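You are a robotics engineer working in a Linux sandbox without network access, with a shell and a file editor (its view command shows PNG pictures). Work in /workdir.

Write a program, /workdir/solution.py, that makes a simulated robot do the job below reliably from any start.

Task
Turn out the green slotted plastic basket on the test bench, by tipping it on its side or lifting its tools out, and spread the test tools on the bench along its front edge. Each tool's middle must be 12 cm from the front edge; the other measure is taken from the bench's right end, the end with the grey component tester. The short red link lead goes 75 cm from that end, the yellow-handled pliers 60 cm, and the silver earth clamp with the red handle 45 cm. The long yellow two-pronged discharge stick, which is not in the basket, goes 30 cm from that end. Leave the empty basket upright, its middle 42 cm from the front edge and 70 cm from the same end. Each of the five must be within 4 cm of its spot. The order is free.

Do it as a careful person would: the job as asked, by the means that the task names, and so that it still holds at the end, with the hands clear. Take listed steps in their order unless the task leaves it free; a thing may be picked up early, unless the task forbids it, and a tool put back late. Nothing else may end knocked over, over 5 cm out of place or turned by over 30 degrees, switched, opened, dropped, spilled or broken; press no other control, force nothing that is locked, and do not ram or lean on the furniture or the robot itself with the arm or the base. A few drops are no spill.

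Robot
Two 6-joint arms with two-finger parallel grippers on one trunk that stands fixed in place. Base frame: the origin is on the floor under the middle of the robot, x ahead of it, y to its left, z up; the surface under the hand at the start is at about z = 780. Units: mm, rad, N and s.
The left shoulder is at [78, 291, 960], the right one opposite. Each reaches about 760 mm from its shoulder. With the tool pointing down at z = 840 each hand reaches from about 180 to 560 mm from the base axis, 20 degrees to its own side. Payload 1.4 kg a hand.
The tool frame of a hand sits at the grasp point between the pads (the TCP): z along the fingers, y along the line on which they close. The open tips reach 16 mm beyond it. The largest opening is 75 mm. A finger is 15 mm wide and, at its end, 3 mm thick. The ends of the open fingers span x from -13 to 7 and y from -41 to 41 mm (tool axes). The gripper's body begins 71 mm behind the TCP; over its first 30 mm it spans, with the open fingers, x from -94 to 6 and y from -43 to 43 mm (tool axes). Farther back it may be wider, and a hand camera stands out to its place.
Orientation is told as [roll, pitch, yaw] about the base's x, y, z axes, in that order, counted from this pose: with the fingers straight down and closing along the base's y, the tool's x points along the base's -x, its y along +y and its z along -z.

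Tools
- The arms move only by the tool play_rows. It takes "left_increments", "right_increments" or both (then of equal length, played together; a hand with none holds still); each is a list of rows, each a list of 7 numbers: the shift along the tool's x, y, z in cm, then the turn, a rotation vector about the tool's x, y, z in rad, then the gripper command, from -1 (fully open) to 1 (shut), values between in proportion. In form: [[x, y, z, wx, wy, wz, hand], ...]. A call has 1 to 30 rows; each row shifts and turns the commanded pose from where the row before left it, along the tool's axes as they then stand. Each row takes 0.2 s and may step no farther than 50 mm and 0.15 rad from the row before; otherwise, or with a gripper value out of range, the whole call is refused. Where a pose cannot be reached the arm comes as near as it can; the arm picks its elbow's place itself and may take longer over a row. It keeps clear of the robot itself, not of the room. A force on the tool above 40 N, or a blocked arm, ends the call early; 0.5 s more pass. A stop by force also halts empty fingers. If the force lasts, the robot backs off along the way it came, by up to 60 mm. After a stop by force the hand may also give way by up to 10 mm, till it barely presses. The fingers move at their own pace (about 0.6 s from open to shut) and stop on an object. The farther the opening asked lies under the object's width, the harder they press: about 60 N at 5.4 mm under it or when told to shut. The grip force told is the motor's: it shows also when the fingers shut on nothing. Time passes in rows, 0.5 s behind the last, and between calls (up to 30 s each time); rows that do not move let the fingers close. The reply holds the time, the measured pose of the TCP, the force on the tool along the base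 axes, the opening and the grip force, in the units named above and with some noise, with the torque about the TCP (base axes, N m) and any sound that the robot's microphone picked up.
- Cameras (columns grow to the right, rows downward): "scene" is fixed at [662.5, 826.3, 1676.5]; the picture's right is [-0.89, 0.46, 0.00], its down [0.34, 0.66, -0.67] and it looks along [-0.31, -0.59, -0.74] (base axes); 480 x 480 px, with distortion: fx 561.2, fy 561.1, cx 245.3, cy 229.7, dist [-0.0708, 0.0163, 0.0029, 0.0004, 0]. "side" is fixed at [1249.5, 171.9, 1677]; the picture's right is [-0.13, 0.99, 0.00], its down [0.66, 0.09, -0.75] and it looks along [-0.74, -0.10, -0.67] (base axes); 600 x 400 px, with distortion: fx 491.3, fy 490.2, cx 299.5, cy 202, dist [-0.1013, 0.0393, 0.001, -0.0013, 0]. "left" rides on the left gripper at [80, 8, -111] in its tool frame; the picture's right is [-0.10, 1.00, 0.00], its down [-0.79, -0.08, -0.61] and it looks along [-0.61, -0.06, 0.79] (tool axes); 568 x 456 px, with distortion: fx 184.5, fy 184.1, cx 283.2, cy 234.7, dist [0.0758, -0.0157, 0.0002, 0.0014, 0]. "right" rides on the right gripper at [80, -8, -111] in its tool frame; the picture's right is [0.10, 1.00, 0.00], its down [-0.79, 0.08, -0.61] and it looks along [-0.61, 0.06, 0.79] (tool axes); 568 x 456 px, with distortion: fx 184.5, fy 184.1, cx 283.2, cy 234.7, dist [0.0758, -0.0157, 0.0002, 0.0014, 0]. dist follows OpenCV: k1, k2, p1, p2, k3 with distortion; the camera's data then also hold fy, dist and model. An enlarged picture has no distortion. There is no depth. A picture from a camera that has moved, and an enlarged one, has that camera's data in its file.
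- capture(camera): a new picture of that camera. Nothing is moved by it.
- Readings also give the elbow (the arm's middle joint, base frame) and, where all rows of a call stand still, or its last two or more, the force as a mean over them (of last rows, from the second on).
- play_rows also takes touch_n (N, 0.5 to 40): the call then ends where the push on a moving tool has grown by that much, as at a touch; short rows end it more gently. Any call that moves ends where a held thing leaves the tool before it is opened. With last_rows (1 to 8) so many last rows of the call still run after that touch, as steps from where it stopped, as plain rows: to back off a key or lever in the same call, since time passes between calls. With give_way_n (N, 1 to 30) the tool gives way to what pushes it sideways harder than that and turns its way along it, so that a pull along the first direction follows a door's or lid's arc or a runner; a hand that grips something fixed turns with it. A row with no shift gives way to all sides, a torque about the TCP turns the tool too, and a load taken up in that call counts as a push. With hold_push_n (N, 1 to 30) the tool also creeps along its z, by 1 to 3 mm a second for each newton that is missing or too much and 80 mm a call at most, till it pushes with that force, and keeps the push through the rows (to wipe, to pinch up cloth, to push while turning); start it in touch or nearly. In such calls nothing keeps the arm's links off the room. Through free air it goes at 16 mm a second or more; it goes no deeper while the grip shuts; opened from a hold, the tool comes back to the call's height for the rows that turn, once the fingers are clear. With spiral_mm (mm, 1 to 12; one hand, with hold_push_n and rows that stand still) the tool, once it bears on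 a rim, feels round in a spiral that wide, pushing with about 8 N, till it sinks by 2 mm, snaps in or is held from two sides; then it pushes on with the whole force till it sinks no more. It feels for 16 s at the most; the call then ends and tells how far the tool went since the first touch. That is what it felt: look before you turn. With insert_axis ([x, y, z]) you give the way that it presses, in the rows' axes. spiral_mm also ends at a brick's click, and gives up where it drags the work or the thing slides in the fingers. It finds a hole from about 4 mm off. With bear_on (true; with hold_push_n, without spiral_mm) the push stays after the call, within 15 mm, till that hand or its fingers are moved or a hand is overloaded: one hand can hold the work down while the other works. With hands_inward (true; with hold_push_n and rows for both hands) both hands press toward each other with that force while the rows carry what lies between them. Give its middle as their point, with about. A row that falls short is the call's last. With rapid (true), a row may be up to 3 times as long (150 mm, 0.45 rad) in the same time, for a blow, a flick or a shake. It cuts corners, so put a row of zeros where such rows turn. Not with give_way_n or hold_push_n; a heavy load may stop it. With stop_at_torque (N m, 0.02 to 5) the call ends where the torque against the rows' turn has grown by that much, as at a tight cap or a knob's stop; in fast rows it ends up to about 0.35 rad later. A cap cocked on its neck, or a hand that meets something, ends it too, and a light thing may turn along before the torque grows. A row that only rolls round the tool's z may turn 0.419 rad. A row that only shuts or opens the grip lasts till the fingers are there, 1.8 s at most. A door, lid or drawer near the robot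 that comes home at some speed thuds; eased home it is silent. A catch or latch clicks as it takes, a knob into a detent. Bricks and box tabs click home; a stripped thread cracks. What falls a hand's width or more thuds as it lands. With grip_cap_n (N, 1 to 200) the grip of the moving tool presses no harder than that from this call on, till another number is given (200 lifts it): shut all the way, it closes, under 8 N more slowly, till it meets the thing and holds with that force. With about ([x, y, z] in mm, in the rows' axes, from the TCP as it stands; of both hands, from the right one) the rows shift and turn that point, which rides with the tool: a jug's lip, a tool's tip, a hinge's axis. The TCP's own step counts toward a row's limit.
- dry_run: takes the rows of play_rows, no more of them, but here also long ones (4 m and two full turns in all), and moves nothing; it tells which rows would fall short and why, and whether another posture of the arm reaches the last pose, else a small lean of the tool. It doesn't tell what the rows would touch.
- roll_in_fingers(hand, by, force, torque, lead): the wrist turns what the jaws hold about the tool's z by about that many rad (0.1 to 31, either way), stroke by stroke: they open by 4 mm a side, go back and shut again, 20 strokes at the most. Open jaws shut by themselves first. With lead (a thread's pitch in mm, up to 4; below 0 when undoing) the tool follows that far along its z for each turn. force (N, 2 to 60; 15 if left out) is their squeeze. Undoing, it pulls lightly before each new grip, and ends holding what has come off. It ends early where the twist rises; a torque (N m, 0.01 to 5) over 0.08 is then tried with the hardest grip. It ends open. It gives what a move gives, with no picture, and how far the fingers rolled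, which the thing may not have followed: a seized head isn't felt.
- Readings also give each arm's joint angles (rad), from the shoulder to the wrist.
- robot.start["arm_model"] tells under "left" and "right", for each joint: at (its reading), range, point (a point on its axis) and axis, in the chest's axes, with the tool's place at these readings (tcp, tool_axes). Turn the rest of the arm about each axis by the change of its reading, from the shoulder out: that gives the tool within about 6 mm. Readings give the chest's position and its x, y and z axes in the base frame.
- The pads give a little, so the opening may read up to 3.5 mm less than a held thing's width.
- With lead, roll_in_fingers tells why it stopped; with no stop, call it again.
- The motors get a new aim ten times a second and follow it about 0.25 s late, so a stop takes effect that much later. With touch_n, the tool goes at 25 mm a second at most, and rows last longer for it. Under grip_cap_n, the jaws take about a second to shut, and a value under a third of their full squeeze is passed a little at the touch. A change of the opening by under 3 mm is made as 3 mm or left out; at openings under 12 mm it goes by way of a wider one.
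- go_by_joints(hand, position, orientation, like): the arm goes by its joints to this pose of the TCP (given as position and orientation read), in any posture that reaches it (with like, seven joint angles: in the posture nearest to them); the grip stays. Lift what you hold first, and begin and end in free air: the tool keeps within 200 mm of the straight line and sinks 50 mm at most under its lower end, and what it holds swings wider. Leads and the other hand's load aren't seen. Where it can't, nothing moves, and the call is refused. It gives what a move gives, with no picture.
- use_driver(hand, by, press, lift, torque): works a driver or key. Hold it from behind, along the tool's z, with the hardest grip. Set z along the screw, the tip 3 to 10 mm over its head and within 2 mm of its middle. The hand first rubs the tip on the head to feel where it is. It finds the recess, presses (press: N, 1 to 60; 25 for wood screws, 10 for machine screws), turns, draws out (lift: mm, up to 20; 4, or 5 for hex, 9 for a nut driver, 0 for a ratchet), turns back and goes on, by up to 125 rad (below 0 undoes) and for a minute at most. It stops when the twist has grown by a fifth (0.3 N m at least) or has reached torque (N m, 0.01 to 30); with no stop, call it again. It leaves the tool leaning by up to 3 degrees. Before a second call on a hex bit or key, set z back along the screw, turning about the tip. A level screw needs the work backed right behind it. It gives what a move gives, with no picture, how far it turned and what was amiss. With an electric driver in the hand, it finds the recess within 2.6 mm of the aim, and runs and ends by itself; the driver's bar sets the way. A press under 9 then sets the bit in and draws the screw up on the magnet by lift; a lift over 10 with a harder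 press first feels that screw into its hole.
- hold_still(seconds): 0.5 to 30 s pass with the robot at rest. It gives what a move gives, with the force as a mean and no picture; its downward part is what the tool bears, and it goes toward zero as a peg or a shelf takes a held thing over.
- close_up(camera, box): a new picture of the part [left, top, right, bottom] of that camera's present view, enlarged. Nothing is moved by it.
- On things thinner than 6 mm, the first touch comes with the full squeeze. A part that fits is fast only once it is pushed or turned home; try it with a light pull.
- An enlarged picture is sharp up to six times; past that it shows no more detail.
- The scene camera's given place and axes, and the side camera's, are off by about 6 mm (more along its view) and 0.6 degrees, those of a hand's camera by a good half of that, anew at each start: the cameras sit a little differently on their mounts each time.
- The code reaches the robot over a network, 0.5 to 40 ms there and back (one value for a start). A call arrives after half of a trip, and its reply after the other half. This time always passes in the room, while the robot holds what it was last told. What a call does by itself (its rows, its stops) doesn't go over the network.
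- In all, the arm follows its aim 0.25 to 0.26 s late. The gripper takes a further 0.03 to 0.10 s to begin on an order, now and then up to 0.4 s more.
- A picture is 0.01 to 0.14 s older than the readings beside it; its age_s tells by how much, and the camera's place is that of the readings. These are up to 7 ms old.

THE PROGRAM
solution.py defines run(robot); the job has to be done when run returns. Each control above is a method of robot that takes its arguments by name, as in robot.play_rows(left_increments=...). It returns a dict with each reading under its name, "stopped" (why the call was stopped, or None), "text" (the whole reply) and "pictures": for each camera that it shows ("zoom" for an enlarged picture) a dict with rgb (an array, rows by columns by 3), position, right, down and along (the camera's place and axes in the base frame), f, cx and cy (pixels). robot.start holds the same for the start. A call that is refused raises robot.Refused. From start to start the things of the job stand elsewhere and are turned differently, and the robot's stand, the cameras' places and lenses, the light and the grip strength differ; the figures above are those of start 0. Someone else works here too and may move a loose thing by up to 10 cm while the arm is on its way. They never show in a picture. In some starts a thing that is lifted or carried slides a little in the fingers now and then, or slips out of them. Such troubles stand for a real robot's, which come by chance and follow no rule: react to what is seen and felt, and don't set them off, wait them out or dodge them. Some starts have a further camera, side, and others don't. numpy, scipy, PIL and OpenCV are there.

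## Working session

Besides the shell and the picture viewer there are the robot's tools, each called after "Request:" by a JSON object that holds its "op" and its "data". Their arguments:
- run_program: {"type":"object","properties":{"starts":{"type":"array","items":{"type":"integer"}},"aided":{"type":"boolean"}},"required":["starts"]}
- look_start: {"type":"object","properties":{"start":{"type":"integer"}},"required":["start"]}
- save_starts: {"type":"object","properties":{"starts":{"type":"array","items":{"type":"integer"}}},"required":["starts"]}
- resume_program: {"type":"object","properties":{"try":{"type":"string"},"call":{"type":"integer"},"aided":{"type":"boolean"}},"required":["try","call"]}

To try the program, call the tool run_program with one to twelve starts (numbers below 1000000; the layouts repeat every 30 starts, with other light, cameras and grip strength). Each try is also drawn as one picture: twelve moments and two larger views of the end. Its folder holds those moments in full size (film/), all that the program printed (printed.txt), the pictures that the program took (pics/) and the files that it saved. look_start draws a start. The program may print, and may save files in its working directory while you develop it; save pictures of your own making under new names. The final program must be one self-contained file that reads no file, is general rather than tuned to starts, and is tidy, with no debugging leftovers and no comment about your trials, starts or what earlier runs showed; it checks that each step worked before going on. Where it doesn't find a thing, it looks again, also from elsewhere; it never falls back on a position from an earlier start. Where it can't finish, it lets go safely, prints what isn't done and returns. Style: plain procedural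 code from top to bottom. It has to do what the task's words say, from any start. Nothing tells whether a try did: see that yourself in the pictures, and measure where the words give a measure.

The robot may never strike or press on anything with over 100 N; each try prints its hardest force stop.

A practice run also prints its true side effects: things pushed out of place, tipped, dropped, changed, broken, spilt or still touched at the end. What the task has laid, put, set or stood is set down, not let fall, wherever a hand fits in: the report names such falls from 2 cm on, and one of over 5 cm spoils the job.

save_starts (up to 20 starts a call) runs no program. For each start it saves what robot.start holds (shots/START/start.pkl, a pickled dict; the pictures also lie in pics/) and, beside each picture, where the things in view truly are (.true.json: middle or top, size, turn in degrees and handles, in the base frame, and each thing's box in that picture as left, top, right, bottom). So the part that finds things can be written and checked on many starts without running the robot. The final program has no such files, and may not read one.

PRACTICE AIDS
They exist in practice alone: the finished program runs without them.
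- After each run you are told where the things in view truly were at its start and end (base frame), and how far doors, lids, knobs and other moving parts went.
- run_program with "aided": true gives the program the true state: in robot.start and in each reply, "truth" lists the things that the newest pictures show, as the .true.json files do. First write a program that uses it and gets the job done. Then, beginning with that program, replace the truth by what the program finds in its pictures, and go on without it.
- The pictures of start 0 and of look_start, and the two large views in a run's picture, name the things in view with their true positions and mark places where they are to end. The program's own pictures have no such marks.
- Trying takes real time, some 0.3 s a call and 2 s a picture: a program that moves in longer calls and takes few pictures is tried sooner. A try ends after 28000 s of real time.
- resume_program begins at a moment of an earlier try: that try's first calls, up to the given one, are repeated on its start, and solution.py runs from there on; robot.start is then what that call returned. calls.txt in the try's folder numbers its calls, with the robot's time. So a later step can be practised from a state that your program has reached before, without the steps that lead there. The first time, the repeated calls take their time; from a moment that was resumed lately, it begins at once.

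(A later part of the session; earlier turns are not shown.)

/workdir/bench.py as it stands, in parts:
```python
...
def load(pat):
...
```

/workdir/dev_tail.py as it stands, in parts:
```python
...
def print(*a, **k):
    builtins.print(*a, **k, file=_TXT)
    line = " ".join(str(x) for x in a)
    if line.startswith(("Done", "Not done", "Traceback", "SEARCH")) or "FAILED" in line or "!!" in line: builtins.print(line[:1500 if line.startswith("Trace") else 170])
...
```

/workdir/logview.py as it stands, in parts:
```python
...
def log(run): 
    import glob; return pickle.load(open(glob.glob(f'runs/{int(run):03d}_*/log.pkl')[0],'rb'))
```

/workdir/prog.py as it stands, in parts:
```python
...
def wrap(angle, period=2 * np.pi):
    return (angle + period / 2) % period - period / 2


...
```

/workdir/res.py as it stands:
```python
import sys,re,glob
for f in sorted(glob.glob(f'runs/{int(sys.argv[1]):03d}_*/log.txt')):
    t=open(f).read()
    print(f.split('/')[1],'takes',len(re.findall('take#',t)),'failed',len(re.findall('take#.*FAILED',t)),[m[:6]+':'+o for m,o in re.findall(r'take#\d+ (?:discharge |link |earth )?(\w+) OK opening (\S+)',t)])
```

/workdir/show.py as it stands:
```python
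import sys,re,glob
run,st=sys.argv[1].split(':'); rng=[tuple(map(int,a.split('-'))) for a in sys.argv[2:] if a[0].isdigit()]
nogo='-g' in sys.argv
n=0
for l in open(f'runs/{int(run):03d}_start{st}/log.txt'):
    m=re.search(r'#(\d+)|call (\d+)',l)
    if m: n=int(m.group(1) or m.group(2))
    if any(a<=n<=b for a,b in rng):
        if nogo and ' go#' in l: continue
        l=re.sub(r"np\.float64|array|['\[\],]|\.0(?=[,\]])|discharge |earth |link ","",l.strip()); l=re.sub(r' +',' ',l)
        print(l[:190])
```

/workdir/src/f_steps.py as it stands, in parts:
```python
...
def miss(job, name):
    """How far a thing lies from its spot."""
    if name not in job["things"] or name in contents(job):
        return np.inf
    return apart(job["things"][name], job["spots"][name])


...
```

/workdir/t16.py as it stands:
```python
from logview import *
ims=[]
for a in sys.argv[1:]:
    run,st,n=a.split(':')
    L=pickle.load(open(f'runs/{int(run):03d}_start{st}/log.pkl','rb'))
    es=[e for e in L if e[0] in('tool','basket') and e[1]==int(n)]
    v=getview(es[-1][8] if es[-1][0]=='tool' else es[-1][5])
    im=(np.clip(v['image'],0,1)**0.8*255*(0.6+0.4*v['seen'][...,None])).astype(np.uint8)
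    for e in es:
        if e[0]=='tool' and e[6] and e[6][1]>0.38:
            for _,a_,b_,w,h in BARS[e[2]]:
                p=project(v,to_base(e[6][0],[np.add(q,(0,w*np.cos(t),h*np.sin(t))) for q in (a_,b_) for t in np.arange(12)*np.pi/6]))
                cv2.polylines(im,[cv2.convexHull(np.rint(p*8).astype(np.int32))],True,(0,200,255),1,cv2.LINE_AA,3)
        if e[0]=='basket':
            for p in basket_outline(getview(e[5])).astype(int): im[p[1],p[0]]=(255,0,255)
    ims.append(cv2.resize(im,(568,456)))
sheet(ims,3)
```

Request:
{"op": "run_program", "data": {"starts": [47,48,49,33,41,30,31,37,44,45], "aided": true}}

```text
start 47: the program ran to its end; ended at 332 s after 196 calls; force stops 0; side effects: none; picture: runs/013_start47/film.png
truly, at the start (base frame, mm): link lead middle [453.0, 271.0, 814.0], turned -2.0 degrees; test bench front strip top [280.0, 60.0, 780.0], turned -90.0 degrees; pliers middle [462.0, 269.0, 791.0], turned -90.0 degrees; earth clamp middle [410.0, 270.0, 794.0], turned -90.0 degrees; discharge stick middle [445.0, 38.0, 792.0], turned -82.0 degrees; mesh basket middle [450.0, 270.0, 810.0], turned -90.0 degrees; test bench top [570.0, 0.0, 780.0], turned -90.0 degrees; earth clamp jaw middle [410.0, 270.0, 809.0], turned to -0.0 degrees (shut 0.0, open 17.0); fuse middle [535.0, -30.0, 787.0], turned -98.0 degrees; fuse middle [540.0, 50.0, 787.0], turned -80.0 degrees; relay middle [550.0, -130.0, 791.0], turned -90.0 degrees; bridge rectifier middle [610.0, -70.0, 790.0], turned -80.0 degrees; transistor module middle [620.0, 30.0, 794.0], turned -90.0 degrees; terminal block middle [240.0, 650.0, 792.0], turned -65.0 degrees
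truly, at the end (base frame, mm): link lead middle [272.0, 251.0, 788.0], turned -120.0 degrees; test bench front strip top [280.0, 60.0, 780.0], turned -90.0 degrees; pliers middle [271.0, 102.0, 788.0], turned 161.0 degrees; earth clamp middle [274.0, -50.0, 791.0], turned -178.0 degrees; discharge stick middle [273.0, -193.0, 792.0], turned 47.0 degrees; mesh basket middle [577.0, 202.0, 810.0], turned -88.0 degrees; test bench top [570.0, 0.0, 780.0], turned -90.0 degrees; terminal block middle [240.0, 650.0, 792.0], turned -65.0 degrees; test probe middle [255.0, 824.0, 787.0], turned -85.0 degrees; test probe middle [315.0, 824.0, 787.0], turned -85.0 degrees; scope probe middle [418.0, 744.0, 787.0], turned -82.0 degrees
truly, parts that move: earth clamp jaw turns from 0 (shut) to 17 (open) degrees: -0 at the start, -0 to -0 on the way, -0 at the end
   !! call 29 stopped in row 6 (left hand): the held thing left the tool; the commanded pose is now the measured one ['stopped in row 6 (left hand): the held thing left t
  deliver#30 discharge stick FAILED
Done: the discharge stick lies 3 mm from its spot.
Done: the link lead lies 5 mm from its spot.
Done: the earth clamp lies 2 mm from its spot.
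Done: the pliers lies 3 mm from its spot.
Done: the basket lies 9 mm from its spot.

start 48: the program ran to its end; ended at 273 s after 170 calls; force stops 0; side effects: none; picture: runs/013_start48/film.png
truly, at the start (base frame, mm): link lead middle [503.0, 234.0, 814.0], turned -2.0 degrees; test bench front strip top [330.0, 10.0, 780.0], turned -90.0 degrees; pliers middle [512.0, 232.0, 791.0], turned -90.0 degrees; earth clamp middle [460.0, 233.0, 794.0], turned -90.0 degrees; discharge stick middle [468.0, 3.0, 792.0], turned -85.0 degrees; mesh basket middle [500.0, 233.0, 810.0], turned -90.0 degrees; test bench top [620.0, -50.0, 780.0], turned -90.0 degrees; earth clamp jaw middle [460.0, 233.0, 809.0], turned to -0.0 degrees (shut 0.0, open 17.0); fuse middle [585.0, -67.0, 787.0], turned -98.0 degrees; fuse middle [590.0, 13.0, 787.0], turned -80.0 degrees; terminal block middle [290.0, 600.0, 792.0], turned -65.0 degrees; relay middle [600.0, -167.0, 791.0], turned -90.0 degrees; bridge rectifier middle [660.0, -107.0, 790.0], turned -80.0 degrees; transistor module middle [670.0, -7.0, 794.0], turned -90.0 degrees
truly, at the end (base frame, mm): link lead middle [318.0, 206.0, 788.0], turned 2.0 degrees; test bench front strip top [330.0, 10.0, 780.0], turned -90.0 degrees; pliers middle [318.0, 63.0, 788.0], turned 176.0 degrees; earth clamp middle [321.0, -88.0, 791.0], turned -178.0 degrees; discharge stick middle [308.0, -246.0, 792.0], turned -177.0 degrees; mesh basket middle [629.0, 167.0, 810.0], turned -88.0 degrees; test bench top [620.0, -50.0, 780.0], turned -90.0 degrees; terminal block middle [290.0, 600.0, 792.0], turned -65.0 degrees; test probe middle [305.0, 774.0, 787.0], turned -85.0 degrees; test probe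 middle [365.0, 774.0, 787.0], turned -85.0 degrees; scope probe middle [468.0, 694.0, 787.0], turned -82.0 degrees
truly, parts that move: earth clamp jaw turns from 0 (shut) to 17 (open) degrees: -0 at the start, -0 to -0 on the way, -0 at the end
Done: the discharge stick lies 8 mm from its spot.
Done: the link lead lies 3 mm from its spot.
Done: the earth clamp lies 8 mm from its spot.
Done: the pliers lies 7 mm from its spot.
Done: the basket lies 16 mm from its spot.

start 49: the program ran to its end; ended at 293 s after 183 calls; force stops 0; side effects: none; picture: runs/013_start49/film.png
truly, at the start (base frame, mm): link lead middle [484.0, 151.0, 814.0], turned -2.0 degrees; test bench front strip top [330.0, 60.0, 780.0], turned -90.0 degrees; pliers middle [493.0, 149.0, 791.0], turned -90.0 degrees; earth clamp middle [441.0, 150.0, 794.0], turned -90.0 degrees; discharge stick middle [459.0, -129.0, 792.0], turned -113.0 degrees; mesh basket middle [481.0, 150.0, 810.0], turned -90.0 degrees; test bench top [620.0, 0.0, 780.0], turned -90.0 degrees; earth clamp jaw middle [441.0, 150.0, 809.0], turned to -0.0 degrees (shut 0.0, open 17.0); fuse middle [571.0, -70.0, 787.0], turned -80.0 degrees; fuse middle [566.0, -150.0, 787.0], turned -98.0 degrees; relay middle [581.0, -250.0, 791.0], turned -90.0 degrees; transistor module middle [651.0, -90.0, 794.0], turned -90.0 degrees; bridge rectifier middle [641.0, -190.0, 790.0], turned -80.0 degrees
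truly, at the end (base frame, mm): link lead middle [322.0, 264.0, 788.0], turned 2.0 degrees; test bench front strip top [330.0, 60.0, 780.0], turned -90.0 degrees; pliers middle [328.0, 103.0, 788.0], turned 25.0 degrees; earth clamp middle [324.0, -40.0, 791.0], turned 1.0 degrees; discharge stick middle [317.0, -198.0, 792.0], turned -174.0 degrees; mesh basket middle [630.0, 203.0, 810.0], turned -89.0 degrees; test bench top [620.0, 0.0, 780.0], turned -90.0 degrees; terminal block middle [290.0, 650.0, 792.0], turned -65.0 degrees; test probe middle [305.0, 824.0, 787.0], turned -85.0 degrees; test probe middle [365.0, 824.0, 787.0], turned -85.0 degrees; scope probe middle [468.0, 744.0, 787.0], turned -82.0 degrees
truly, parts that move: earth clamp jaw turns from 0 (shut) to 17 (open) degrees: -0 at the start, -0 to -0 on the way, -0 at the end
Done: the discharge stick lies 4 mm from its spot.
Done: the link lead lies 3 mm from its spot.
Done: the earth clamp lies 4 mm from its spot.
Done: the pliers lies 8 mm from its spot.
Done: the basket lies 8 mm from its spot.

start 33: the program ran to its end; ended at 315 s after 183 calls; force stops 0; side effects: none; picture: runs/013_start33/film.png
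truly, at the start (base frame, mm): link lead middle [484.0, 151.0, 814.0], turned -2.0 degrees; test bench front strip top [280.0, 60.0, 780.0], turned -90.0 degrees; pliers middle [493.0, 149.0, 791.0], turned -90.0 degrees; earth clamp middle [441.0, 150.0, 794.0], turned -90.0 degrees; discharge stick middle [417.0, -87.0, 792.0], turned -102.0 degrees; mesh basket middle [481.0, 150.0, 810.0], turned -90.0 degrees; test bench top [570.0, 0.0, 780.0], turned -90.0 degrees; earth clamp jaw middle [441.0, 150.0, 809.0], turned to -0.0 degrees (shut 0.0, open 17.0); fuse middle [571.0, -70.0, 787.0], turned -80.0 degrees; fuse middle [566.0, -150.0, 787.0], turned -98.0 degrees; relay middle [581.0, -250.0, 791.0], turned -90.0 degrees; terminal block middle [240.0, 650.0, 792.0], turned -65.0 degrees; transistor module middle [651.0, -90.0, 794.0], turned -90.0 degrees
truly, at the end (base frame, mm): link lead middle [267.0, 252.0, 788.0], turned -122.0 degrees; test bench front strip top [280.0, 60.0, 780.0], turned -90.0 degrees; pliers middle [272.0, 101.0, 788.0], turned 141.0 degrees; earth clamp middle [260.0, -50.0, 791.0], turned 12.0 degrees; discharge stick middle [263.0, -208.0, 792.0], turned -132.0 degrees; mesh basket middle [572.0, 189.0, 810.0], turned 86.0 degrees; test bench top [570.0, 0.0, 780.0], turned -90.0 degrees; terminal block middle [240.0, 650.0, 792.0], turned -65.0 degrees; test probe middle [254.0, 824.0, 787.0], turned -85.0 degrees; test probe middle [314.0, 824.0, 787.0], turned -85.0 degrees; scope probe middle [418.0, 745.0, 787.0], turned -82.0 degrees
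truly, parts that move: earth clamp jaw turns from 0 (shut) to 17 (open) degrees: -0 at the start, -0 to -0 on the way, -0 at the end
Done: the discharge stick lies 3 mm from its spot.
Done: the link lead lies 7 mm from its spot.
Done: the earth clamp lies 5 mm from its spot.
Done: the pliers lies 4 mm from its spot.
Done: the basket lies 12 mm from its spot.

start 41: the program ran to its end; ended at 305 s after 187 calls; force stops 0; side effects: none; picture: runs/013_start41/film.png
truly, at the start (base frame, mm): link lead middle [503.0, 279.0, 814.0], turned -2.0 degrees; test bench front strip top [330.0, 60.0, 780.0], turned -90.0 degrees; pliers middle [512.0, 277.0, 791.0], turned -90.0 degrees; earth clamp middle [460.0, 278.0, 794.0], turned -90.0 degrees; discharge stick middle [659.0, 251.0, 792.0], turned 53.0 degrees; mesh basket middle [500.0, 278.0, 810.0], turned -90.0 degrees; test bench top [620.0, 0.0, 780.0], turned -90.0 degrees; earth clamp jaw middle [460.0, 278.0, 809.0], turned to -0.0 degrees (shut 0.0, open 17.0); fuse middle [585.0, -22.0, 787.0], turned -98.0 degrees; fuse middle [590.0, 58.0, 787.0], turned -80.0 degrees; relay middle [600.0, -122.0, 791.0], turned -90.0 degrees; terminal block middle [290.0, 650.0, 792.0], turned -65.0 degrees; bridge rectifier middle [660.0, -62.0, 790.0], turned -80.0 degrees
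truly, at the end (base frame, mm): link lead middle [325.0, 261.0, 788.0], turned 3.0 degrees; test bench front strip top [330.0, 60.0, 780.0], turned -90.0 degrees; pliers middle [326.0, 115.0, 788.0], turned 177.0 degrees; earth clamp middle [321.0, -32.0, 791.0], turned 3.0 degrees; discharge stick middle [330.0, -187.0, 792.0], turned -58.0 degrees; mesh basket middle [632.0, 214.0, 810.0], turned -87.0 degrees; test bench top [620.0, 0.0, 780.0], turned -90.0 degrees; terminal block middle [290.0, 650.0, 792.0], turned -65.0 degrees; test probe middle [305.0, 824.0, 787.0], turned -85.0 degrees; test probe middle [365.0, 824.0, 787.0], turned -85.0 degrees; scope probe middle [468.0, 744.0, 787.0], turned -82.0 degrees
truly, parts that move: earth clamp jaw turns from 0 (shut) to 17 (open) degrees: -0 at the start, -0 to -0 on the way, -0 at the end
  take#117 earth clamp FAILED opening 42.7 at (465 237 867 | 88 -9 9) wanted (456 247 817 | 448 -9 9)
Done: the discharge stick lies 13 mm from its spot.
Done: the link lead lies 2 mm from its spot.
Done: the earth clamp lies 9 mm from its spot.
Done: the pliers lies 4 mm from its spot.
Done: the basket lies 9 mm from its spot.

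start 30: the program ran to its end; ended at 316 s after 199 calls; force stops 0; side effects: none; picture: runs/013_start30/film.png
truly, at the start (base frame, mm): link lead middle [503.0, 119.0, 814.0], turned -2.0 degrees; test bench front strip top [330.0, 60.0, 780.0], turned -90.0 degrees; pliers middle [512.0, 117.0, 791.0], turned -90.0 degrees; earth clamp middle [460.0, 118.0, 794.0], turned -90.0 degrees; discharge stick middle [466.0, -221.0, 792.0], turned -94.0 degrees; mesh basket middle [500.0, 118.0, 810.0], turned -90.0 degrees; test bench top [620.0, 0.0, 780.0], turned -90.0 degrees; earth clamp jaw middle [460.0, 118.0, 809.0], turned to -0.0 degrees (shut 0.0, open 17.0); fuse middle [590.0, -102.0, 787.0], turned -80.0 degrees; fuse middle [585.0, -182.0, 787.0], turned -98.0 degrees
truly, at the end (base frame, mm): link lead middle [323.0, 246.0, 788.0], turned 49.0 degrees; test bench front strip top [330.0, 60.0, 780.0], turned -90.0 degrees; pliers middle [327.0, 102.0, 788.0], turned 9.0 degrees; earth clamp middle [322.0, -53.0, 791.0], turned 4.0 degrees; discharge stick middle [320.0, -211.0, 792.0], turned -1.0 degrees; mesh basket middle [630.0, 185.0, 810.0], turned -86.0 degrees; test bench top [620.0, 0.0, 780.0], turned -90.0 degrees; terminal block middle [290.0, 650.0, 792.0], turned -65.0 degrees; test probe middle [305.0, 824.0, 787.0], turned -85.0 degrees; test probe middle [365.0, 824.0, 787.0], turned -85.0 degrees; scope probe middle [468.0, 744.0, 787.0], turned -82.0 degrees
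truly, parts that move: earth clamp jaw turns from 0 (shut) to 17 (open) degrees: -0 at the start, -0 to -0 on the way, -0 at the end; component tester test button slides from 0 (shut) to 4 (open) mm: -0 at the start, -0 to -0 on the way, -0 at the end
   !! call 92 stopped in row 6 (left hand): the held thing left the tool; the commanded pose is now the measured one ['stopped in row 6 (left hand): the held thing left t
  deliver#93 pliers FAILED
Done: the discharge stick lies 7 mm from its spot.
Done: the link lead lies 6 mm from its spot.
Done: the earth clamp lies 11 mm from its spot.
Done: the pliers lies 16 mm from its spot.
Done: the basket lies 15 mm from its spot.

start 31: the program ran to its end; ended at 339 s after 225 calls; force stops 0; side effects: none; picture: runs/013_start31/film.png
truly, at the start (base frame, mm): link lead middle [553.0, 266.0, 814.0], turned -2.0 degrees; test bench front strip top [380.0, 60.0, 780.0], turned -90.0 degrees; pliers middle [562.0, 264.0, 791.0], turned -90.0 degrees; earth clamp middle [510.0, 265.0, 794.0], turned -90.0 degrees; discharge stick middle [509.0, 39.0, 792.0], turned 175.0 degrees; mesh basket middle [550.0, 265.0, 810.0], turned -90.0 degrees; test bench top [670.0, 0.0, 780.0], turned -90.0 degrees; earth clamp jaw middle [510.0, 265.0, 809.0], turned to -0.0 degrees (shut 0.0, open 17.0); fuse middle [635.0, -35.0, 787.0], turned -98.0 degrees; fuse middle [640.0, 45.0, 787.0], turned -80.0 degrees; terminal block middle [340.0, 650.0, 792.0], turned -65.0 degrees; relay middle [650.0, -135.0, 791.0], turned -90.0 degrees
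truly, at the end (base frame, mm): link lead middle [369.0, 258.0, 788.0], turned 0.0 degrees; test bench front strip top [380.0, 60.0, 780.0], turned -90.0 degrees; pliers middle [375.0, 112.0, 788.0], turned 175.0 degrees; earth clamp middle [380.0, -42.0, 791.0], turned -179.0 degrees; discharge stick middle [370.0, -192.0, 792.0], turned -180.0 degrees; mesh basket middle [674.0, 207.0, 810.0], turned -60.0 degrees; test bench top [670.0, 0.0, 780.0], turned -90.0 degrees; terminal block middle [340.0, 650.0, 792.0], turned -65.0 degrees; test probe middle [355.0, 824.0, 787.0], turned -85.0 degrees; test probe middle [415.0, 824.0, 787.0], turned -85.0 degrees
truly, parts that move: earth clamp jaw turns from 0 (shut) to 17 (open) degrees: -0 at the start, -0 to -0 on the way, -0 at the end; component tester test button slides from 0 (shut) to 4 (open) mm: -0 at the start, -0 to -0 on the way, -0 at the end
   !! call 62 stopped in row 1 (right hand): the held thing left the tool; the commanded pose is now the measured one ['stopped in row 1 (right hand): the held thing left
  deliver#63 discharge stick FAILED
Done: the discharge stick lies 7 mm from its spot.
Done: the link lead lies 3 mm from its spot.
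Done: the earth clamp lies 9 mm from its spot.
Done: the pliers lies 8 mm from its spot.
Done: the basket lies 4 mm from its spot.

start 37: the program ran to its end; ended at 265 s after 175 calls; force stops 0; side effects: none; picture: runs/013_start37/film.png
truly, at the start (base frame, mm): link lead middle [503.0, 222.0, 814.0], turned -2.0 degrees; test bench front strip top [330.0, 10.0, 780.0], turned -90.0 degrees; pliers middle [512.0, 220.0, 791.0], turned -90.0 degrees; earth clamp middle [460.0, 221.0, 794.0], turned -90.0 degrees; discharge stick middle [440.0, -83.0, 792.0], turned -146.0 degrees; mesh basket middle [500.0, 221.0, 810.0], turned -90.0 degrees; test bench top [620.0, -50.0, 780.0], turned -90.0 degrees; terminal block middle [290.0, 600.0, 792.0], turned -65.0 degrees; test probe middle [305.0, 774.0, 787.0], turned -85.0 degrees; fuse middle [585.0, -79.0, 787.0], turned -98.0 degrees; scope probe middle [468.0, 694.0, 787.0], turned -82.0 degrees; test probe middle [365.0, 774.0, 787.0], turned -85.0 degrees; earth clamp jaw middle [460.0, 221.0, 809.0], turned to -0.0 degrees (shut 0.0, open 17.0); fuse middle [590.0, 1.0, 787.0], turned -80.0 degrees; relay middle [600.0, -179.0, 791.0], turned -90.0 degrees; bridge rectifier middle [660.0, -119.0, 790.0], turned -80.0 degrees
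truly, at the end (base frame, mm): link lead middle [323.0, 201.0, 788.0], turned 0.0 degrees; test bench front strip top [330.0, 10.0, 780.0], turned -90.0 degrees; pliers middle [324.0, 52.0, 788.0], turned 175.0 degrees; earth clamp middle [328.0, -103.0, 791.0], turned -179.0 degrees; discharge stick middle [318.0, -255.0, 792.0], turned -178.0 degrees; mesh basket middle [630.0, 146.0, 810.0], turned -90.0 degrees; test bench top [620.0, -50.0, 780.0], turned -90.0 degrees; terminal block middle [290.0, 600.0, 792.0], turned -65.0 degrees; test probe middle [305.0, 774.0, 787.0], turned -85.0 degrees; test probe middle [365.0, 774.0, 787.0], turned -85.0 degrees; scope probe middle [468.0, 694.0, 787.0], turned -82.0 degrees
truly, parts that move: earth clamp jaw turns from 0 (shut) to 17 (open) degrees: -0 at the start, -0 to -0 on the way, -0 at the end
Done: the discharge stick lies 1 mm from its spot.
Done: the link lead lies 6 mm from its spot.
Done: the earth clamp lies 3 mm from its spot.
Done: the pliers lies 6 mm from its spot.
Done: the basket lies 7 mm from its spot.

start 44: the program ran to its end; ended at 285 s after 179 calls; force stops 0; side effects: none; picture: runs/013_start44/film.png
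truly, at the start (base frame, mm): link lead middle [546.0, 151.0, 814.0], turned -2.0 degrees; test bench front strip top [330.0, 60.0, 780.0], turned -90.0 degrees; pliers middle [555.0, 149.0, 791.0], turned -90.0 degrees; earth clamp middle [503.0, 150.0, 794.0], turned -90.0 degrees; discharge stick middle [591.0, -184.0, 792.0], turned -91.0 degrees; mesh basket middle [543.0, 150.0, 810.0], turned -90.0 degrees; test bench top [620.0, 0.0, 780.0], turned -90.0 degrees; earth clamp jaw middle [503.0, 150.0, 809.0], turned to -0.0 degrees (shut 0.0, open 17.0); fuse middle [633.0, -70.0, 787.0], turned -80.0 degrees; fuse middle [628.0, -150.0, 787.0], turned -98.0 degrees
truly, at the end (base frame, mm): link lead middle [319.0, 247.0, 788.0], turned 44.0 degrees; test bench front strip top [330.0, 60.0, 780.0], turned -90.0 degrees; pliers middle [322.0, 95.0, 788.0], turned 172.0 degrees; earth clamp middle [321.0, -60.0, 791.0], turned 178.0 degrees; discharge stick middle [322.0, -193.0, 792.0], turned -1.0 degrees; mesh basket middle [621.0, 201.0, 810.0], turned -91.0 degrees; test bench top [620.0, 0.0, 780.0], turned -90.0 degrees; terminal block middle [290.0, 650.0, 792.0], turned -65.0 degrees; test probe middle [304.0, 824.0, 787.0], turned -85.0 degrees; test probe middle [364.0, 824.0, 787.0], turned -85.0 degrees; scope probe middle [468.0, 745.0, 787.0], turned -82.0 degrees
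truly, parts that move: earth clamp jaw turns from 0 (shut) to 17 (open) degrees: -0 at the start, -0 to 1.7 on the way, -0 at the end; component tester test button slides from 0 (shut) to 4 (open) mm: -0 at the start, -0 to -0 on the way, -0 at the end
SEARCH basket True
Done: the discharge stick lies 9 mm from its spot.
Done: the link lead lies 6 mm from its spot.
Done: the earth clamp lies 9 mm from its spot.
Done: the pliers lies 7 mm from its spot.
Done: the basket lies 4 mm from its spot.

start 45: the program ran to its end; ended at 301 s after 187 calls; force stops 0; side effects: none; picture: runs/013_start45/film.png
truly, at the start (base frame, mm): link lead middle [555.0, 151.0, 814.0], turned -2.0 degrees; test bench front strip top [330.0, 60.0, 780.0], turned -90.0 degrees; pliers middle [564.0, 149.0, 791.0], turned -90.0 degrees; earth clamp middle [512.0, 150.0, 794.0], turned -90.0 degrees; discharge stick middle [503.0, -48.0, 792.0], turned 162.0 degrees; mesh basket middle [552.0, 150.0, 810.0], turned -90.0 degrees; test bench top [620.0, 0.0, 780.0], turned -90.0 degrees; earth clamp jaw middle [512.0, 150.0, 809.0], turned to -0.0 degrees (shut 0.0, open 17.0); fuse middle [642.0, -70.0, 787.0], turned -80.0 degrees; fuse middle [637.0, -150.0, 787.0], turned -98.0 degrees
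truly, at the end (base frame, mm): link lead middle [311.0, 254.0, 788.0], turned 59.0 degrees; test bench front strip top [330.0, 60.0, 780.0], turned -90.0 degrees; pliers middle [312.0, 99.0, 788.0], turned 173.0 degrees; earth clamp middle [314.0, -53.0, 791.0], turned 180.0 degrees; discharge stick middle [303.0, -196.0, 792.0], turned -179.0 degrees; mesh basket middle [611.0, 205.0, 810.0], turned -90.0 degrees; test bench top [620.0, 0.0, 780.0], turned -90.0 degrees; terminal block middle [290.0, 650.0, 792.0], turned -65.0 degrees; test probe middle [305.0, 824.0, 787.0], turned -85.0 degrees; test probe middle [365.0, 824.0, 787.0], turned -85.0 degrees; scope probe middle [468.0, 744.0, 787.0], turned -82.0 degrees
truly, parts that move: earth clamp jaw turns from 0 (shut) to 17 (open) degrees: -0 at the start, -0 to -0 on the way, -0 at the end
  take#18 discharge stick FAILED opening 61.0 at (483 -43 852 | -19 -9 0) wanted (489 -47 797 | 341 -9 0)
Done: the discharge stick lies 9 mm from its spot.
Done: the link lead lies 5 mm from its spot.
Done: the earth clamp lies 7 mm from its spot.
Done: the pliers lies 7 mm from its spot.
Done: the basket lies 3 mm from its spot.
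```

```bash
cd /workdir; python3 res.py 13; python3 show.py 13:31 10-70 -g | cut -c1-170; python3 show.py 13:31 54-64
```

```text
013_start30 takes 6 failed 0 ['stick:23.4', 'lead:15.4', 'pliers:13.2', 'pliers:13.2', 'clamp:23.7', 'basket:2.2']
013_start31 takes 7 failed 0 ['stick:23.4', 'stick:23.2', 'stick:23.4', 'lead:15.4', 'pliers:13.2', 'clamp:23.6', 'basket:2.4']
013_start33 takes 5 failed 0 ['stick:23.4', 'lead:15.3', 'pliers:13.1', 'clamp:23.2', 'basket:2.3']
013_start37 takes 5 failed 0 ['stick:23.3', 'lead:15.5', 'pliers:13.1', 'clamp:23.5', 'basket:2.4']
013_start41 takes 6 failed 1 ['stick:23.5', 'lead:15.4', 'pliers:13.2', 'clamp:23.8', 'basket:2.4']
013_start44 takes 5 failed 0 ['stick:23.7', 'lead:15.4', 'pliers:13.1', 'clamp:23.4', 'basket:2.2']
013_start45 takes 6 failed 1 ['stick:23.4', 'lead:15.4', 'pliers:13.1', 'clamp:23.4', 'basket:2.4']
013_start47 takes 6 failed 0 ['stick:23.5', 'stick:23.5', 'lead:15.5', 'pliers:13.2', 'clamp:23.1', 'basket:2.3']
013_start48 takes 5 failed 0 ['stick:23.4', 'lead:15.6', 'pliers:13.2', 'clamp:23.6', 'basket:2.2']
013_start49 takes 5 failed 0 ['stick:23.4', 'lead:15.3', 'pliers:13.2', 'clamp:25.3', 'basket:2.2']
find#12 basket full ((554 265 780 | -89 0 0) (0. 0. 0.)) true (550 265 810 -90 0)
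find#12 stick full ((515 42 791 | 175 0 0) 0.78 0) true (509 39 792 175 0)
find#13 stick zoom ((517 41 791 | 176 0 0) 0.9 0) true (509 39 792 175 0)
survey #13 t=25 basket stick clutter 663 {stick: 275 lead: 9999 clamp: 9999 pliers: 9999 basket: 134}
plan stick (right grasp (499 42 798 | 356 -26 0) open (61.0) cost 5.4 total 5.4 thing (374 -194 792 | 180 0 0) release (356 -194 799 | 360 -26 0)) 1.0s
find#15 stick near ((519 53 791 | 176 0 0) 0.9 0) true (509 39 792 175 0)
plan stick (right grasp (524 53 798 | 356 -34 0) open (61.0) cost 5.8 total 5.8 thing (374 -194 792 | 180 0 0) release (379 -194 799 | 360 -34 0)) 0.5s
find#18 stick near ((518 45 791 | 177 0 0) 0.86 0) true (509 39 792 175 0)
lower#26 to 784 touched True (520 45 803 | -3 -34 0)
take#27 stick OK opening 23.4 at (522 49 802 | -4 -35 1) wanted (524 44 798 | 357 -34 -0)
way z 848 848 848 848 848 848 838 828 828 828 828 828 828 828 828 828 829 0.4s
lower#38 to 774 touched True (393 -188 802 | -1 -38 2)
deliver#39 stick OK
find#43 basket full ((554 266 780 | -89 0 0) (0. 0. 0.)) true (550 265 810 -90 0)
find#43 stick full ((388 -188 791 | 178 0 0) 0.82 0) true (382 -191 792 179 0)
find#44 stick zoom ((390 -188 791 | 179 0 0) 0.92 0) true (382 -191 792 179 0)
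survey #44 t=73 basket stick clutter 670 {stick: 17 lead: 9999 clamp: 9999 pliers: 9999 basket: 134}
plan stick (right grasp (400 -188 796 | 359 0 0) open (61.0) cost 2.1 total 2.1 thing (374 -194 792 | 180 0 0) release (384 -194 797 | 360 0 0)) 0.9s
find#46 stick near ((388 -178 791 | 178 0 0) 0.88 0) true (382 -191 792 179 0)
plan stick (right grasp (398 -179 796 | 358 0 0) open (61.0) cost 1.7 total 1.7 thing (374 -194 792 | 180 0 0) release (384 -194 797 | 360 0 0)) 0.7s
find#49 stick near ((388 -183 791 | 178 0 0) 0.88 0) true (382 -191 792 179 0)
lower#58 to 782 touched True (399 -184 798 | -1 -0 0)
take#59 stick OK opening 23.2 at (399 -183 797 | -1 -0 1) wanted (398 -183 796 | 358 0 0)
way z 826 827 0.1s
!! call 62 stopped in row 1 (right hand): the held thing left the tool; the commanded pose is now the measured one stopped in row 1 (right hand): the held thing left the 
deliver#63 stick FAILED
find#67 basket full ((554 266 780 | -89 0 0) (0. 0. 0.)) true (550 265 810 -90 0)
find#67 stick full ((376 -204 791 | 180 0 0) 0.81 0) true (371 -207 792 180 60)
find#68 stick zoom ((379 -205 791 | 181 0 0) 0.87 0) true (371 -207 792 180 60)
survey #68 t=104 basket stick clutter 673 {stick: 12 lead: 9999 clamp: 9999 pliers: 9999 basket: 134}
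plan stick (right grasp (389 -205 796 | 361 0 0) open (61.0) cost 2.1 total 2.1 thing (374 -194 792 | 180 0 0) release (384 -194 797 | 360 0 0)) 1.0s
find#70 stick near ((378 -196 791 | 180 0 0) 0.79 0) true (371 -207 792 180 60)
plan stick (right grasp (388 -196 796 | 360 0 0) open (61.0) cost 1.7 total 1.7 thing (374 -194 792 | 180 0 0) release (384 -194 797 | 360 0 0)) 0.6s
go#54 right (399 -183 801 | -1 -0 0) lag 4. 3.2 5.1 F 3.1 1.4 0 open 61.0
go#55 right (399 -184 798 | -1 -0 0) lag 3.7 2.3 7.6 F 1 0.2 3 open 61.0
go#56 right (399 -184 798 | -1 -0 0) lag 3.9 2.3 12.1 F 1.1 0.2 6.4 open 60.8
go#57 right (399 -184 797 | -1 -0 0) lag 3.8 2.5 16.8 F 0.2 0.8 8.2 open 60.8
go#58 right (399 -184 798 | -1 -0 0) lag 3.6 2.7 7.7 F 2.8 0.5 3 open 61.0
lower#58 to 782 touched True (399 -184 798 | -1 -0 0)
go#59 right (399 -183 797 | -1 -0 1) lag 3.6 3.4 6.7 F -1.4 0.2 3 open 23.2
take#59 stick OK opening 23.2 at (399 -183 797 | -1 -0 1) wanted (398 -183 796 | 358 0 0)
way z 826 827 0.1s
go#60 right (394 -182 817 | -1 1 0) lag -3.4 0.9 -8.9 F -1.1 -1 -2.8 open 23.2
go#61 right (383 -188 823 | -0 1 0) lag 0.9 1.5 -3.7 F 7.1 2 -1.3 open 24.4
!! call 62 stopped in row 1 (right hand): the held thing left the tool; the commanded pose is now the measured one stopped in row 1 (right hand): the held thing left the tool; the commanded 
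go#62 right (381 -188 821 | -0 1 0) lag 0. 0. 0. F -1.3 -0.4 0.2 open 0.0
go#63 right (381 -188 821 | -0 1 0) lag 0.2 -0.5 0. F -2.7 -1.1 -0.2 open 44.4
deliver#63 stick FAILED
go#64 right (379 -189 913 | -0 2 0) lag -2.1 -1.2 -6.8 F 0.9 -0.1 -3.2 open 44.4
```

```bash
cd /workdir && python3 show.py 13:41 110-135 | cut -c1-170; echo; grep -n -B8 -A3 "SEARCH" runs/013_start44/log.txt | cut -c1-200
```

```text
find#110 stick zoom ((327 -178 791 | 302 0 0) 0.89 0) true (330 -187 792 -58 0)
find#110 lead full ((324 260 788 | 362 0 0) 0.7 0) true (325 261 788 3 0)
find#111 lead zoom ((325 260 788 | 2 0 0) 0.84 0) true (325 261 788 3 0)
find#111 pliers full ((326 113 788 | 173 0 0) 0.83 0.08) true (326 115 788 177 1)
find#112 pliers zoom ((326 114 788 | 172 0 0) 0.77 0.08) true (326 115 788 177 1)
survey #112 t=172 basket stick lead pliers clutter 477 {stick: 13 lead: 1 clamp: 9999 pliers: 4 basket: 140}
plan clamp (left grasp (463 245 818 | 451 -9 11) open (43.0) cost 10.0 total 10.0 thing (321 -39 791 | 180 0 0) release (292 -39 815 | 360 -9 0)) 0.9s
go#113 left (497 274 923 | 90 0 -0) lag -4. -0.7 2.7 F -6 -0.1 -2.3 open 74.6
find#114 basket near ((497 274 780 | 86 0 0) (-0.01 0.04 0.64)) true (500 278 810 -90 0)
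find#114 clamp near ((456 277 794 | 268 0 0) 0.76 0) true (459 278 794 -90 0)
plan clamp (left grasp (456 247 818 | 448 -9 11) open (43.0) cost 10.6 total 10.6 thing (321 -39 791 | 180 0 0) release (292 -39 815 | 360 -9 0)) 0.9s
go#115 left (466 235 894 | 88 -9 8) lag -1.4 -0.1 6.8 F -8 2 -0.6 open 42.7
go#116 left (465 237 867 | 88 -9 9) lag -1. -1.6 6.5 F -5.8 0.9 0.7 open 42.7
find#117 clamp near ((455 273 794 | 268 0 0) 0.37 0) true (459 278 794 -90 0)
find#117 clamp near ((455 273 794 | 268 0 0) 0.37 0) true (459 278 794 -90 0)
take#117 clamp FAILED opening 42.7 at (465 237 867 | 88 -9 9) wanted (456 247 817 | 448 -9 9)
go#118 left (463 238 913 | 89 -9 6) lag -2.4 -0.7 -6.9 F 6.6 -2.5 -0.7 open 42.7
go#119 left (127 562 988 | 75 -0 0) lag -2.6 2.1 -1.5 F 1.4 3.8 1.1 open 74.6
find#121 basket full ((501 274 780 | 90 0 0) (0. 0. 0.)) true (500 278 810 -90 0)
find#121 stick full ((325 -176 791 | 302 0 0) 0.78 0) true (330 -187 792 -58 0)
find#122 stick zoom ((327 -178 791 | 302 0 0) 0.89 0) true (330 -187 792 -58 0)
find#122 lead full ((324 260 788 | 2 0 0) 0.7 0) true (325 261 788 3 0)
find#123 lead zoom ((324 260 788 | 2 0 0) 0.85 0) true (325 261 788 3 0)
find#123 pliers full ((326 113 788 | 173 0 0) 0.83 0.08) true (326 115 788 177 1)
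find#124 pliers zoom ((326 114 788 | 172 0 0) 0.77 0.08) true (326 115 788 177 1)
survey #124 t=199 basket stick lead pliers clutter 480 {stick: 13 lead: 1 clamp: 9999 pliers: 4 basket: 140}
plan clamp (left grasp (462 247 818 | 271 0 -11) open (43.0) cost 11.3 total 11.3 thing (321 -39 791 | 0 0 0) release (349 -39 815 | 0 0 0)) 0.8s
go#125 left (499 274 925 | -88 -0 0) lag -2.4 0. 5.3 F -7.1 0.7 -1.3 open 74.6
find#126 basket near ((502 274 780 | 86 0 0) (-0.02 0.04 -1.03)) true (500 278 810 -90 0)
find#126 clamp near ((461 275 794 | 267 0 0) 0.84 0) true (459 278 794 -90 0)
plan clamp (left grasp (461 247 818 | 267 0 -11) open (43.0) cost 10.6 total 10.6 thing (321 -39 791 | 0 0 0) release (349 -39 815 | 0 0 0)) 0.9s
go#127 left (471 246 896 | -92 1 -8) lag -1. 1.6 6.5 F -8.3 2.9 -0.4 open 42.7
go#128 left (470 246 871 | -92 1 -9) lag 0.2 1.7 7.3 F 1.1 1 0.9 open 42.7
find#129 clamp near ((461 272 794 | 267 0 0) 0.79 0) true (459 278 794 -90 0)
go#130 left (467 244 858 | -93 1 -9) lag -0.4 2.6 6.9 F 0.6 0.6 1.2 open 24.6
go#131 left (467 243 849 | -93 1 -9) lag 0.5 2.2 8.3 F 0.1 0.1 1.1 open 24.6
go#132 left (466 243 843 | -93 1 -9) lag 0.3 2.2 6.1 F -5.5 2.2 0.4 open 42.7
go#133 left (464 243 834 | -93 1 -9) lag 0.4 1.6 7. F 4.9 -0.6 1.9 open 42.7
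go#134 left (462 243 823 | -93 1 -9) lag 0.6 0.7 7.4 F 0.4 0 1.3 open 42.7
go#135 left (462 242 819 | -93 1 -9) lag 0.8 0.3 7.1 F 0.7 0.4 1.1 open 42.7
lower#135 to 819 touched False (462 242 819 | -93 1 -9)

7-    find#6 basket near None true ([543.0, 150.0, 810.0], -90.0, 0)
8-    find#6 earth clamp near ('(495 149 794 | 271 0 0)', 0.68, 0) true ([503.0, 150.0, 794.0], -90.0, 0)
9-    find#6 pliers near ('(544 150 791 | 272 0 0)', 0.77, 0) true ([555.0, 149.0, 791.0], -90.0, 1)
10-    find#6 link lead near ('(538 151 814 | -2 11 0)', 0.67, 0) true ([546.0, 151.0, 814.0], -2.0, 15)
11-    find#6 discharge stick near ('(465 175 817 | 167 17 0)', -0.09, 0) true ([591.0, -184.0, 792.0], -91.0, 0)
12-    find#6 discharge stick near ('(454 182 832 | 165 27 0)', -0.12, 0) true ([591.0, -184.0, 792.0], -91.0, 0)
13-     go#7 left (561 153 934 | -17 -23 0) lag [ 0.8  0.7 -0.8] F [0.5, 0.3, 0.7] open 74.9
14-    find#8 basket near ('(542 152 780 | -89 0 0)', array([ 0.01, -0.06,  3.86])) true ([543.0, 150.0, 810.0], -90.0, 0)
15:SEARCH basket True
16-     go#9 left (131 563 988 | 75 -0 0) lag [ 1.2  3.3 -1.9] F [0.5, 3.3, -0.4] open 74.9
17-    find#10 basket full ('(560 152 780 | -90 0 0)', array([0., 0., 0.])) true ([543.0, 150.0, 810.0], -90.0, 0)
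18-    find#11 basket full ('(549 140 780 | -89 0 0)', array([0., 0., 0.])) true ([543.0, 150.0, 810.0], -90.0, 0)
```

```bash
cd /workdir && python3 t16.py 13:41:114 13:41:117 13:41:129 13:44:6 13:44:8 13:30:95; python3 show.py 13:30 88-104 -g | cut -c1-170
cat > t22.py <<'EOF'
from logview import *
import glob,collections
S=collections.defaultdict(list); miss=[]
for f in sorted(glob.glob('runs/01[23]_*/log.pkl')):
    for e in pickle.load(open(f,'rb')):
        if e[0]=='tool' and e[6] and e[7]:
            kind='near' if e[5] else 'zoom' if e[8]['lens'][0,0]>800 else 'full'
            if kind=='near': kind='low' if e[8]['position'][2]<1000 else 'high'
            ok=np.hypot(*(e[6][0][:2]-e[7][0][:2]))<25 and abs(wrap(e[6][0][3]-np.radians(e[7][1])))<0.3
            S[e[2],kind,ok].append(round(float(e[6][1]),2))
        if e[0]=='basket' and not e[3]: miss.append((f[5:16],e[1],bool(e[2])))
for k in sorted(S): v=sorted(S[k]); print(k,len(v),v[:6] if k[2] else v[-6:],'median',np.median(v))
print(miss)
EOF
python3 t22.py
```

```text
lower#90 to 788 touched True (508 133 801 | -95 -2 -2)
take#91 pliers OK opening 13.2 at (508 133 801 | -95 -2 -2) wanted (504 135 802 | 265 -2 -3)
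way z 891 891 890 890 890 890 890 890 890 890 890 889 889 889 889 889 889 889 889 879 879 878 878 878 878 878 878 878 858 0.6s
!! call 92 stopped in row 6 (left hand): the held thing left the tool; the commanded pose is now the measured one stopped in row 6 (left hand): the held thing left the to
deliver#93 pliers FAILED
find#97 basket full ((505 113 780 | 89 0 0) (0. 0. 0.)) true (503 118 810 -91 0)
find#97 stick full ((310 -220 791 | 0 0 0) 0.76 0) true (320 -211 792 -1 0)
find#98 stick zoom ((312 -219 791 | -0 0 0) 0.93 0) true (320 -211 792 -1 0)
find#98 lead full ((321 240 788 | 49 0 0) 0.68 0) true (323 246 788 49 0)
find#99 lead zoom ((323 241 788 | 49 0 0) 0.82 0) true (323 246 788 49 0)
survey #99 t=156 basket stick lead clutter 563 {stick: 7 lead: 6 clamp: 9999 pliers: 9999 basket: 134}
plan pliers (left grasp (536 142 801 | -92 0 6) open (38.0) cost 6.8 total 6.8 thing (318 87 788 | 0 0 0) release (290 115 801 | 0 0 0)) 1.0s
find#101 basket near ((507 109 780 | 85 0 0) ( 0.04 0.05 -0.73)) true (503 118 810 -91 0)
find#101 clamp near ((466 110 794 | 265 0 0) 0.88 0) true (462 118 794 -91 0)
find#101 pliers near ((509 108 791 | 255 0 0) 0.86 0.24) true (500 121 791 -94 1)
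plan pliers (left grasp (550 126 802 | 255 0 11) open (30.0) cost 9.7 total 9.7 thing (318 87 788 | 0 0 0) release (290 115 799 | 0 0 0)) 0.8s
find#104 pliers near ((509 110 791 | 256 0 0) 0.83 0.24) true (500 121 791 -94 1)
('discharge stick', 'full', np.True_) 105 [0.73, 0.73, 0.73, 0.73, 0.73, 0.73] median 0.78
('discharge stick', 'high', np.False_) 23 [-0.09, 0.25, 0.31, 0.31, 0.53, 0.86] median -0.17
('discharge stick', 'high', np.True_) 24 [0.71, 0.72, 0.79, 0.81, 0.82, 0.82] median 0.855
('discharge stick', 'low', np.False_) 1 [0.86] median 0.86
('discharge stick', 'low', np.True_) 23 [0.62, 0.7, 0.77, 0.78, 0.78, 0.8] median 0.87
('discharge stick', 'zoom', np.True_) 105 [0.85, 0.86, 0.87, 0.87, 0.87, 0.87] median 0.91
('earth clamp', 'full', np.True_) 33 [0.49, 0.49, 0.5, 0.5, 0.51, 0.52] median 0.6
('earth clamp', 'high', np.True_) 67 [0.57, 0.59, 0.63, 0.65, 0.67, 0.68] median 0.82
('earth clamp', 'low', np.True_) 18 [0.37, 0.37, 0.66, 0.7, 0.71, 0.72] median 0.78
('earth clamp', 'zoom', np.True_) 33 [0.51, 0.51, 0.51, 0.52, 0.52, 0.52] median 0.56
('link lead', 'full', np.True_) 67 [0.59, 0.6, 0.6, 0.62, 0.66, 0.66] median 0.7
('link lead', 'high', np.True_) 32 [0.58, 0.59, 0.61, 0.62, 0.63, 0.63] median 0.675
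('link lead', 'low', np.True_) 16 [0.62, 0.64, 0.66, 0.66, 0.67, 0.67] median 0.69
('link lead', 'zoom', np.True_) 67 [0.72, 0.75, 0.75, 0.75, 0.76, 0.77] median 0.83
('pliers', 'full', np.True_) 54 [0.57, 0.7, 0.7, 0.7, 0.7, 0.71] median 0.79
('pliers', 'high', np.True_) 50 [0.72, 0.74, 0.74, 0.75, 0.75, 0.75] median 0.77
('pliers', 'low', np.True_) 18 [0.78, 0.83, 0.84, 0.84, 0.84, 0.85] median 0.855
('pliers', 'zoom', np.True_) 54 [0.39, 0.42, 0.44, 0.45, 0.67, 0.67] median 0.795
[('012_start9/', 169, False), ('013_start41', 15, True), ('013_start44', 6, True), ('013_start47', 192, False)]Traceback (most recent call last):
  File "/workdir/t16.py", line 7, in <module>
    v=getview(es[-1][8] if es[-1][0]=='tool' else es[-1][5])
                           ~~^^^^
IndexError: list index out of range
```

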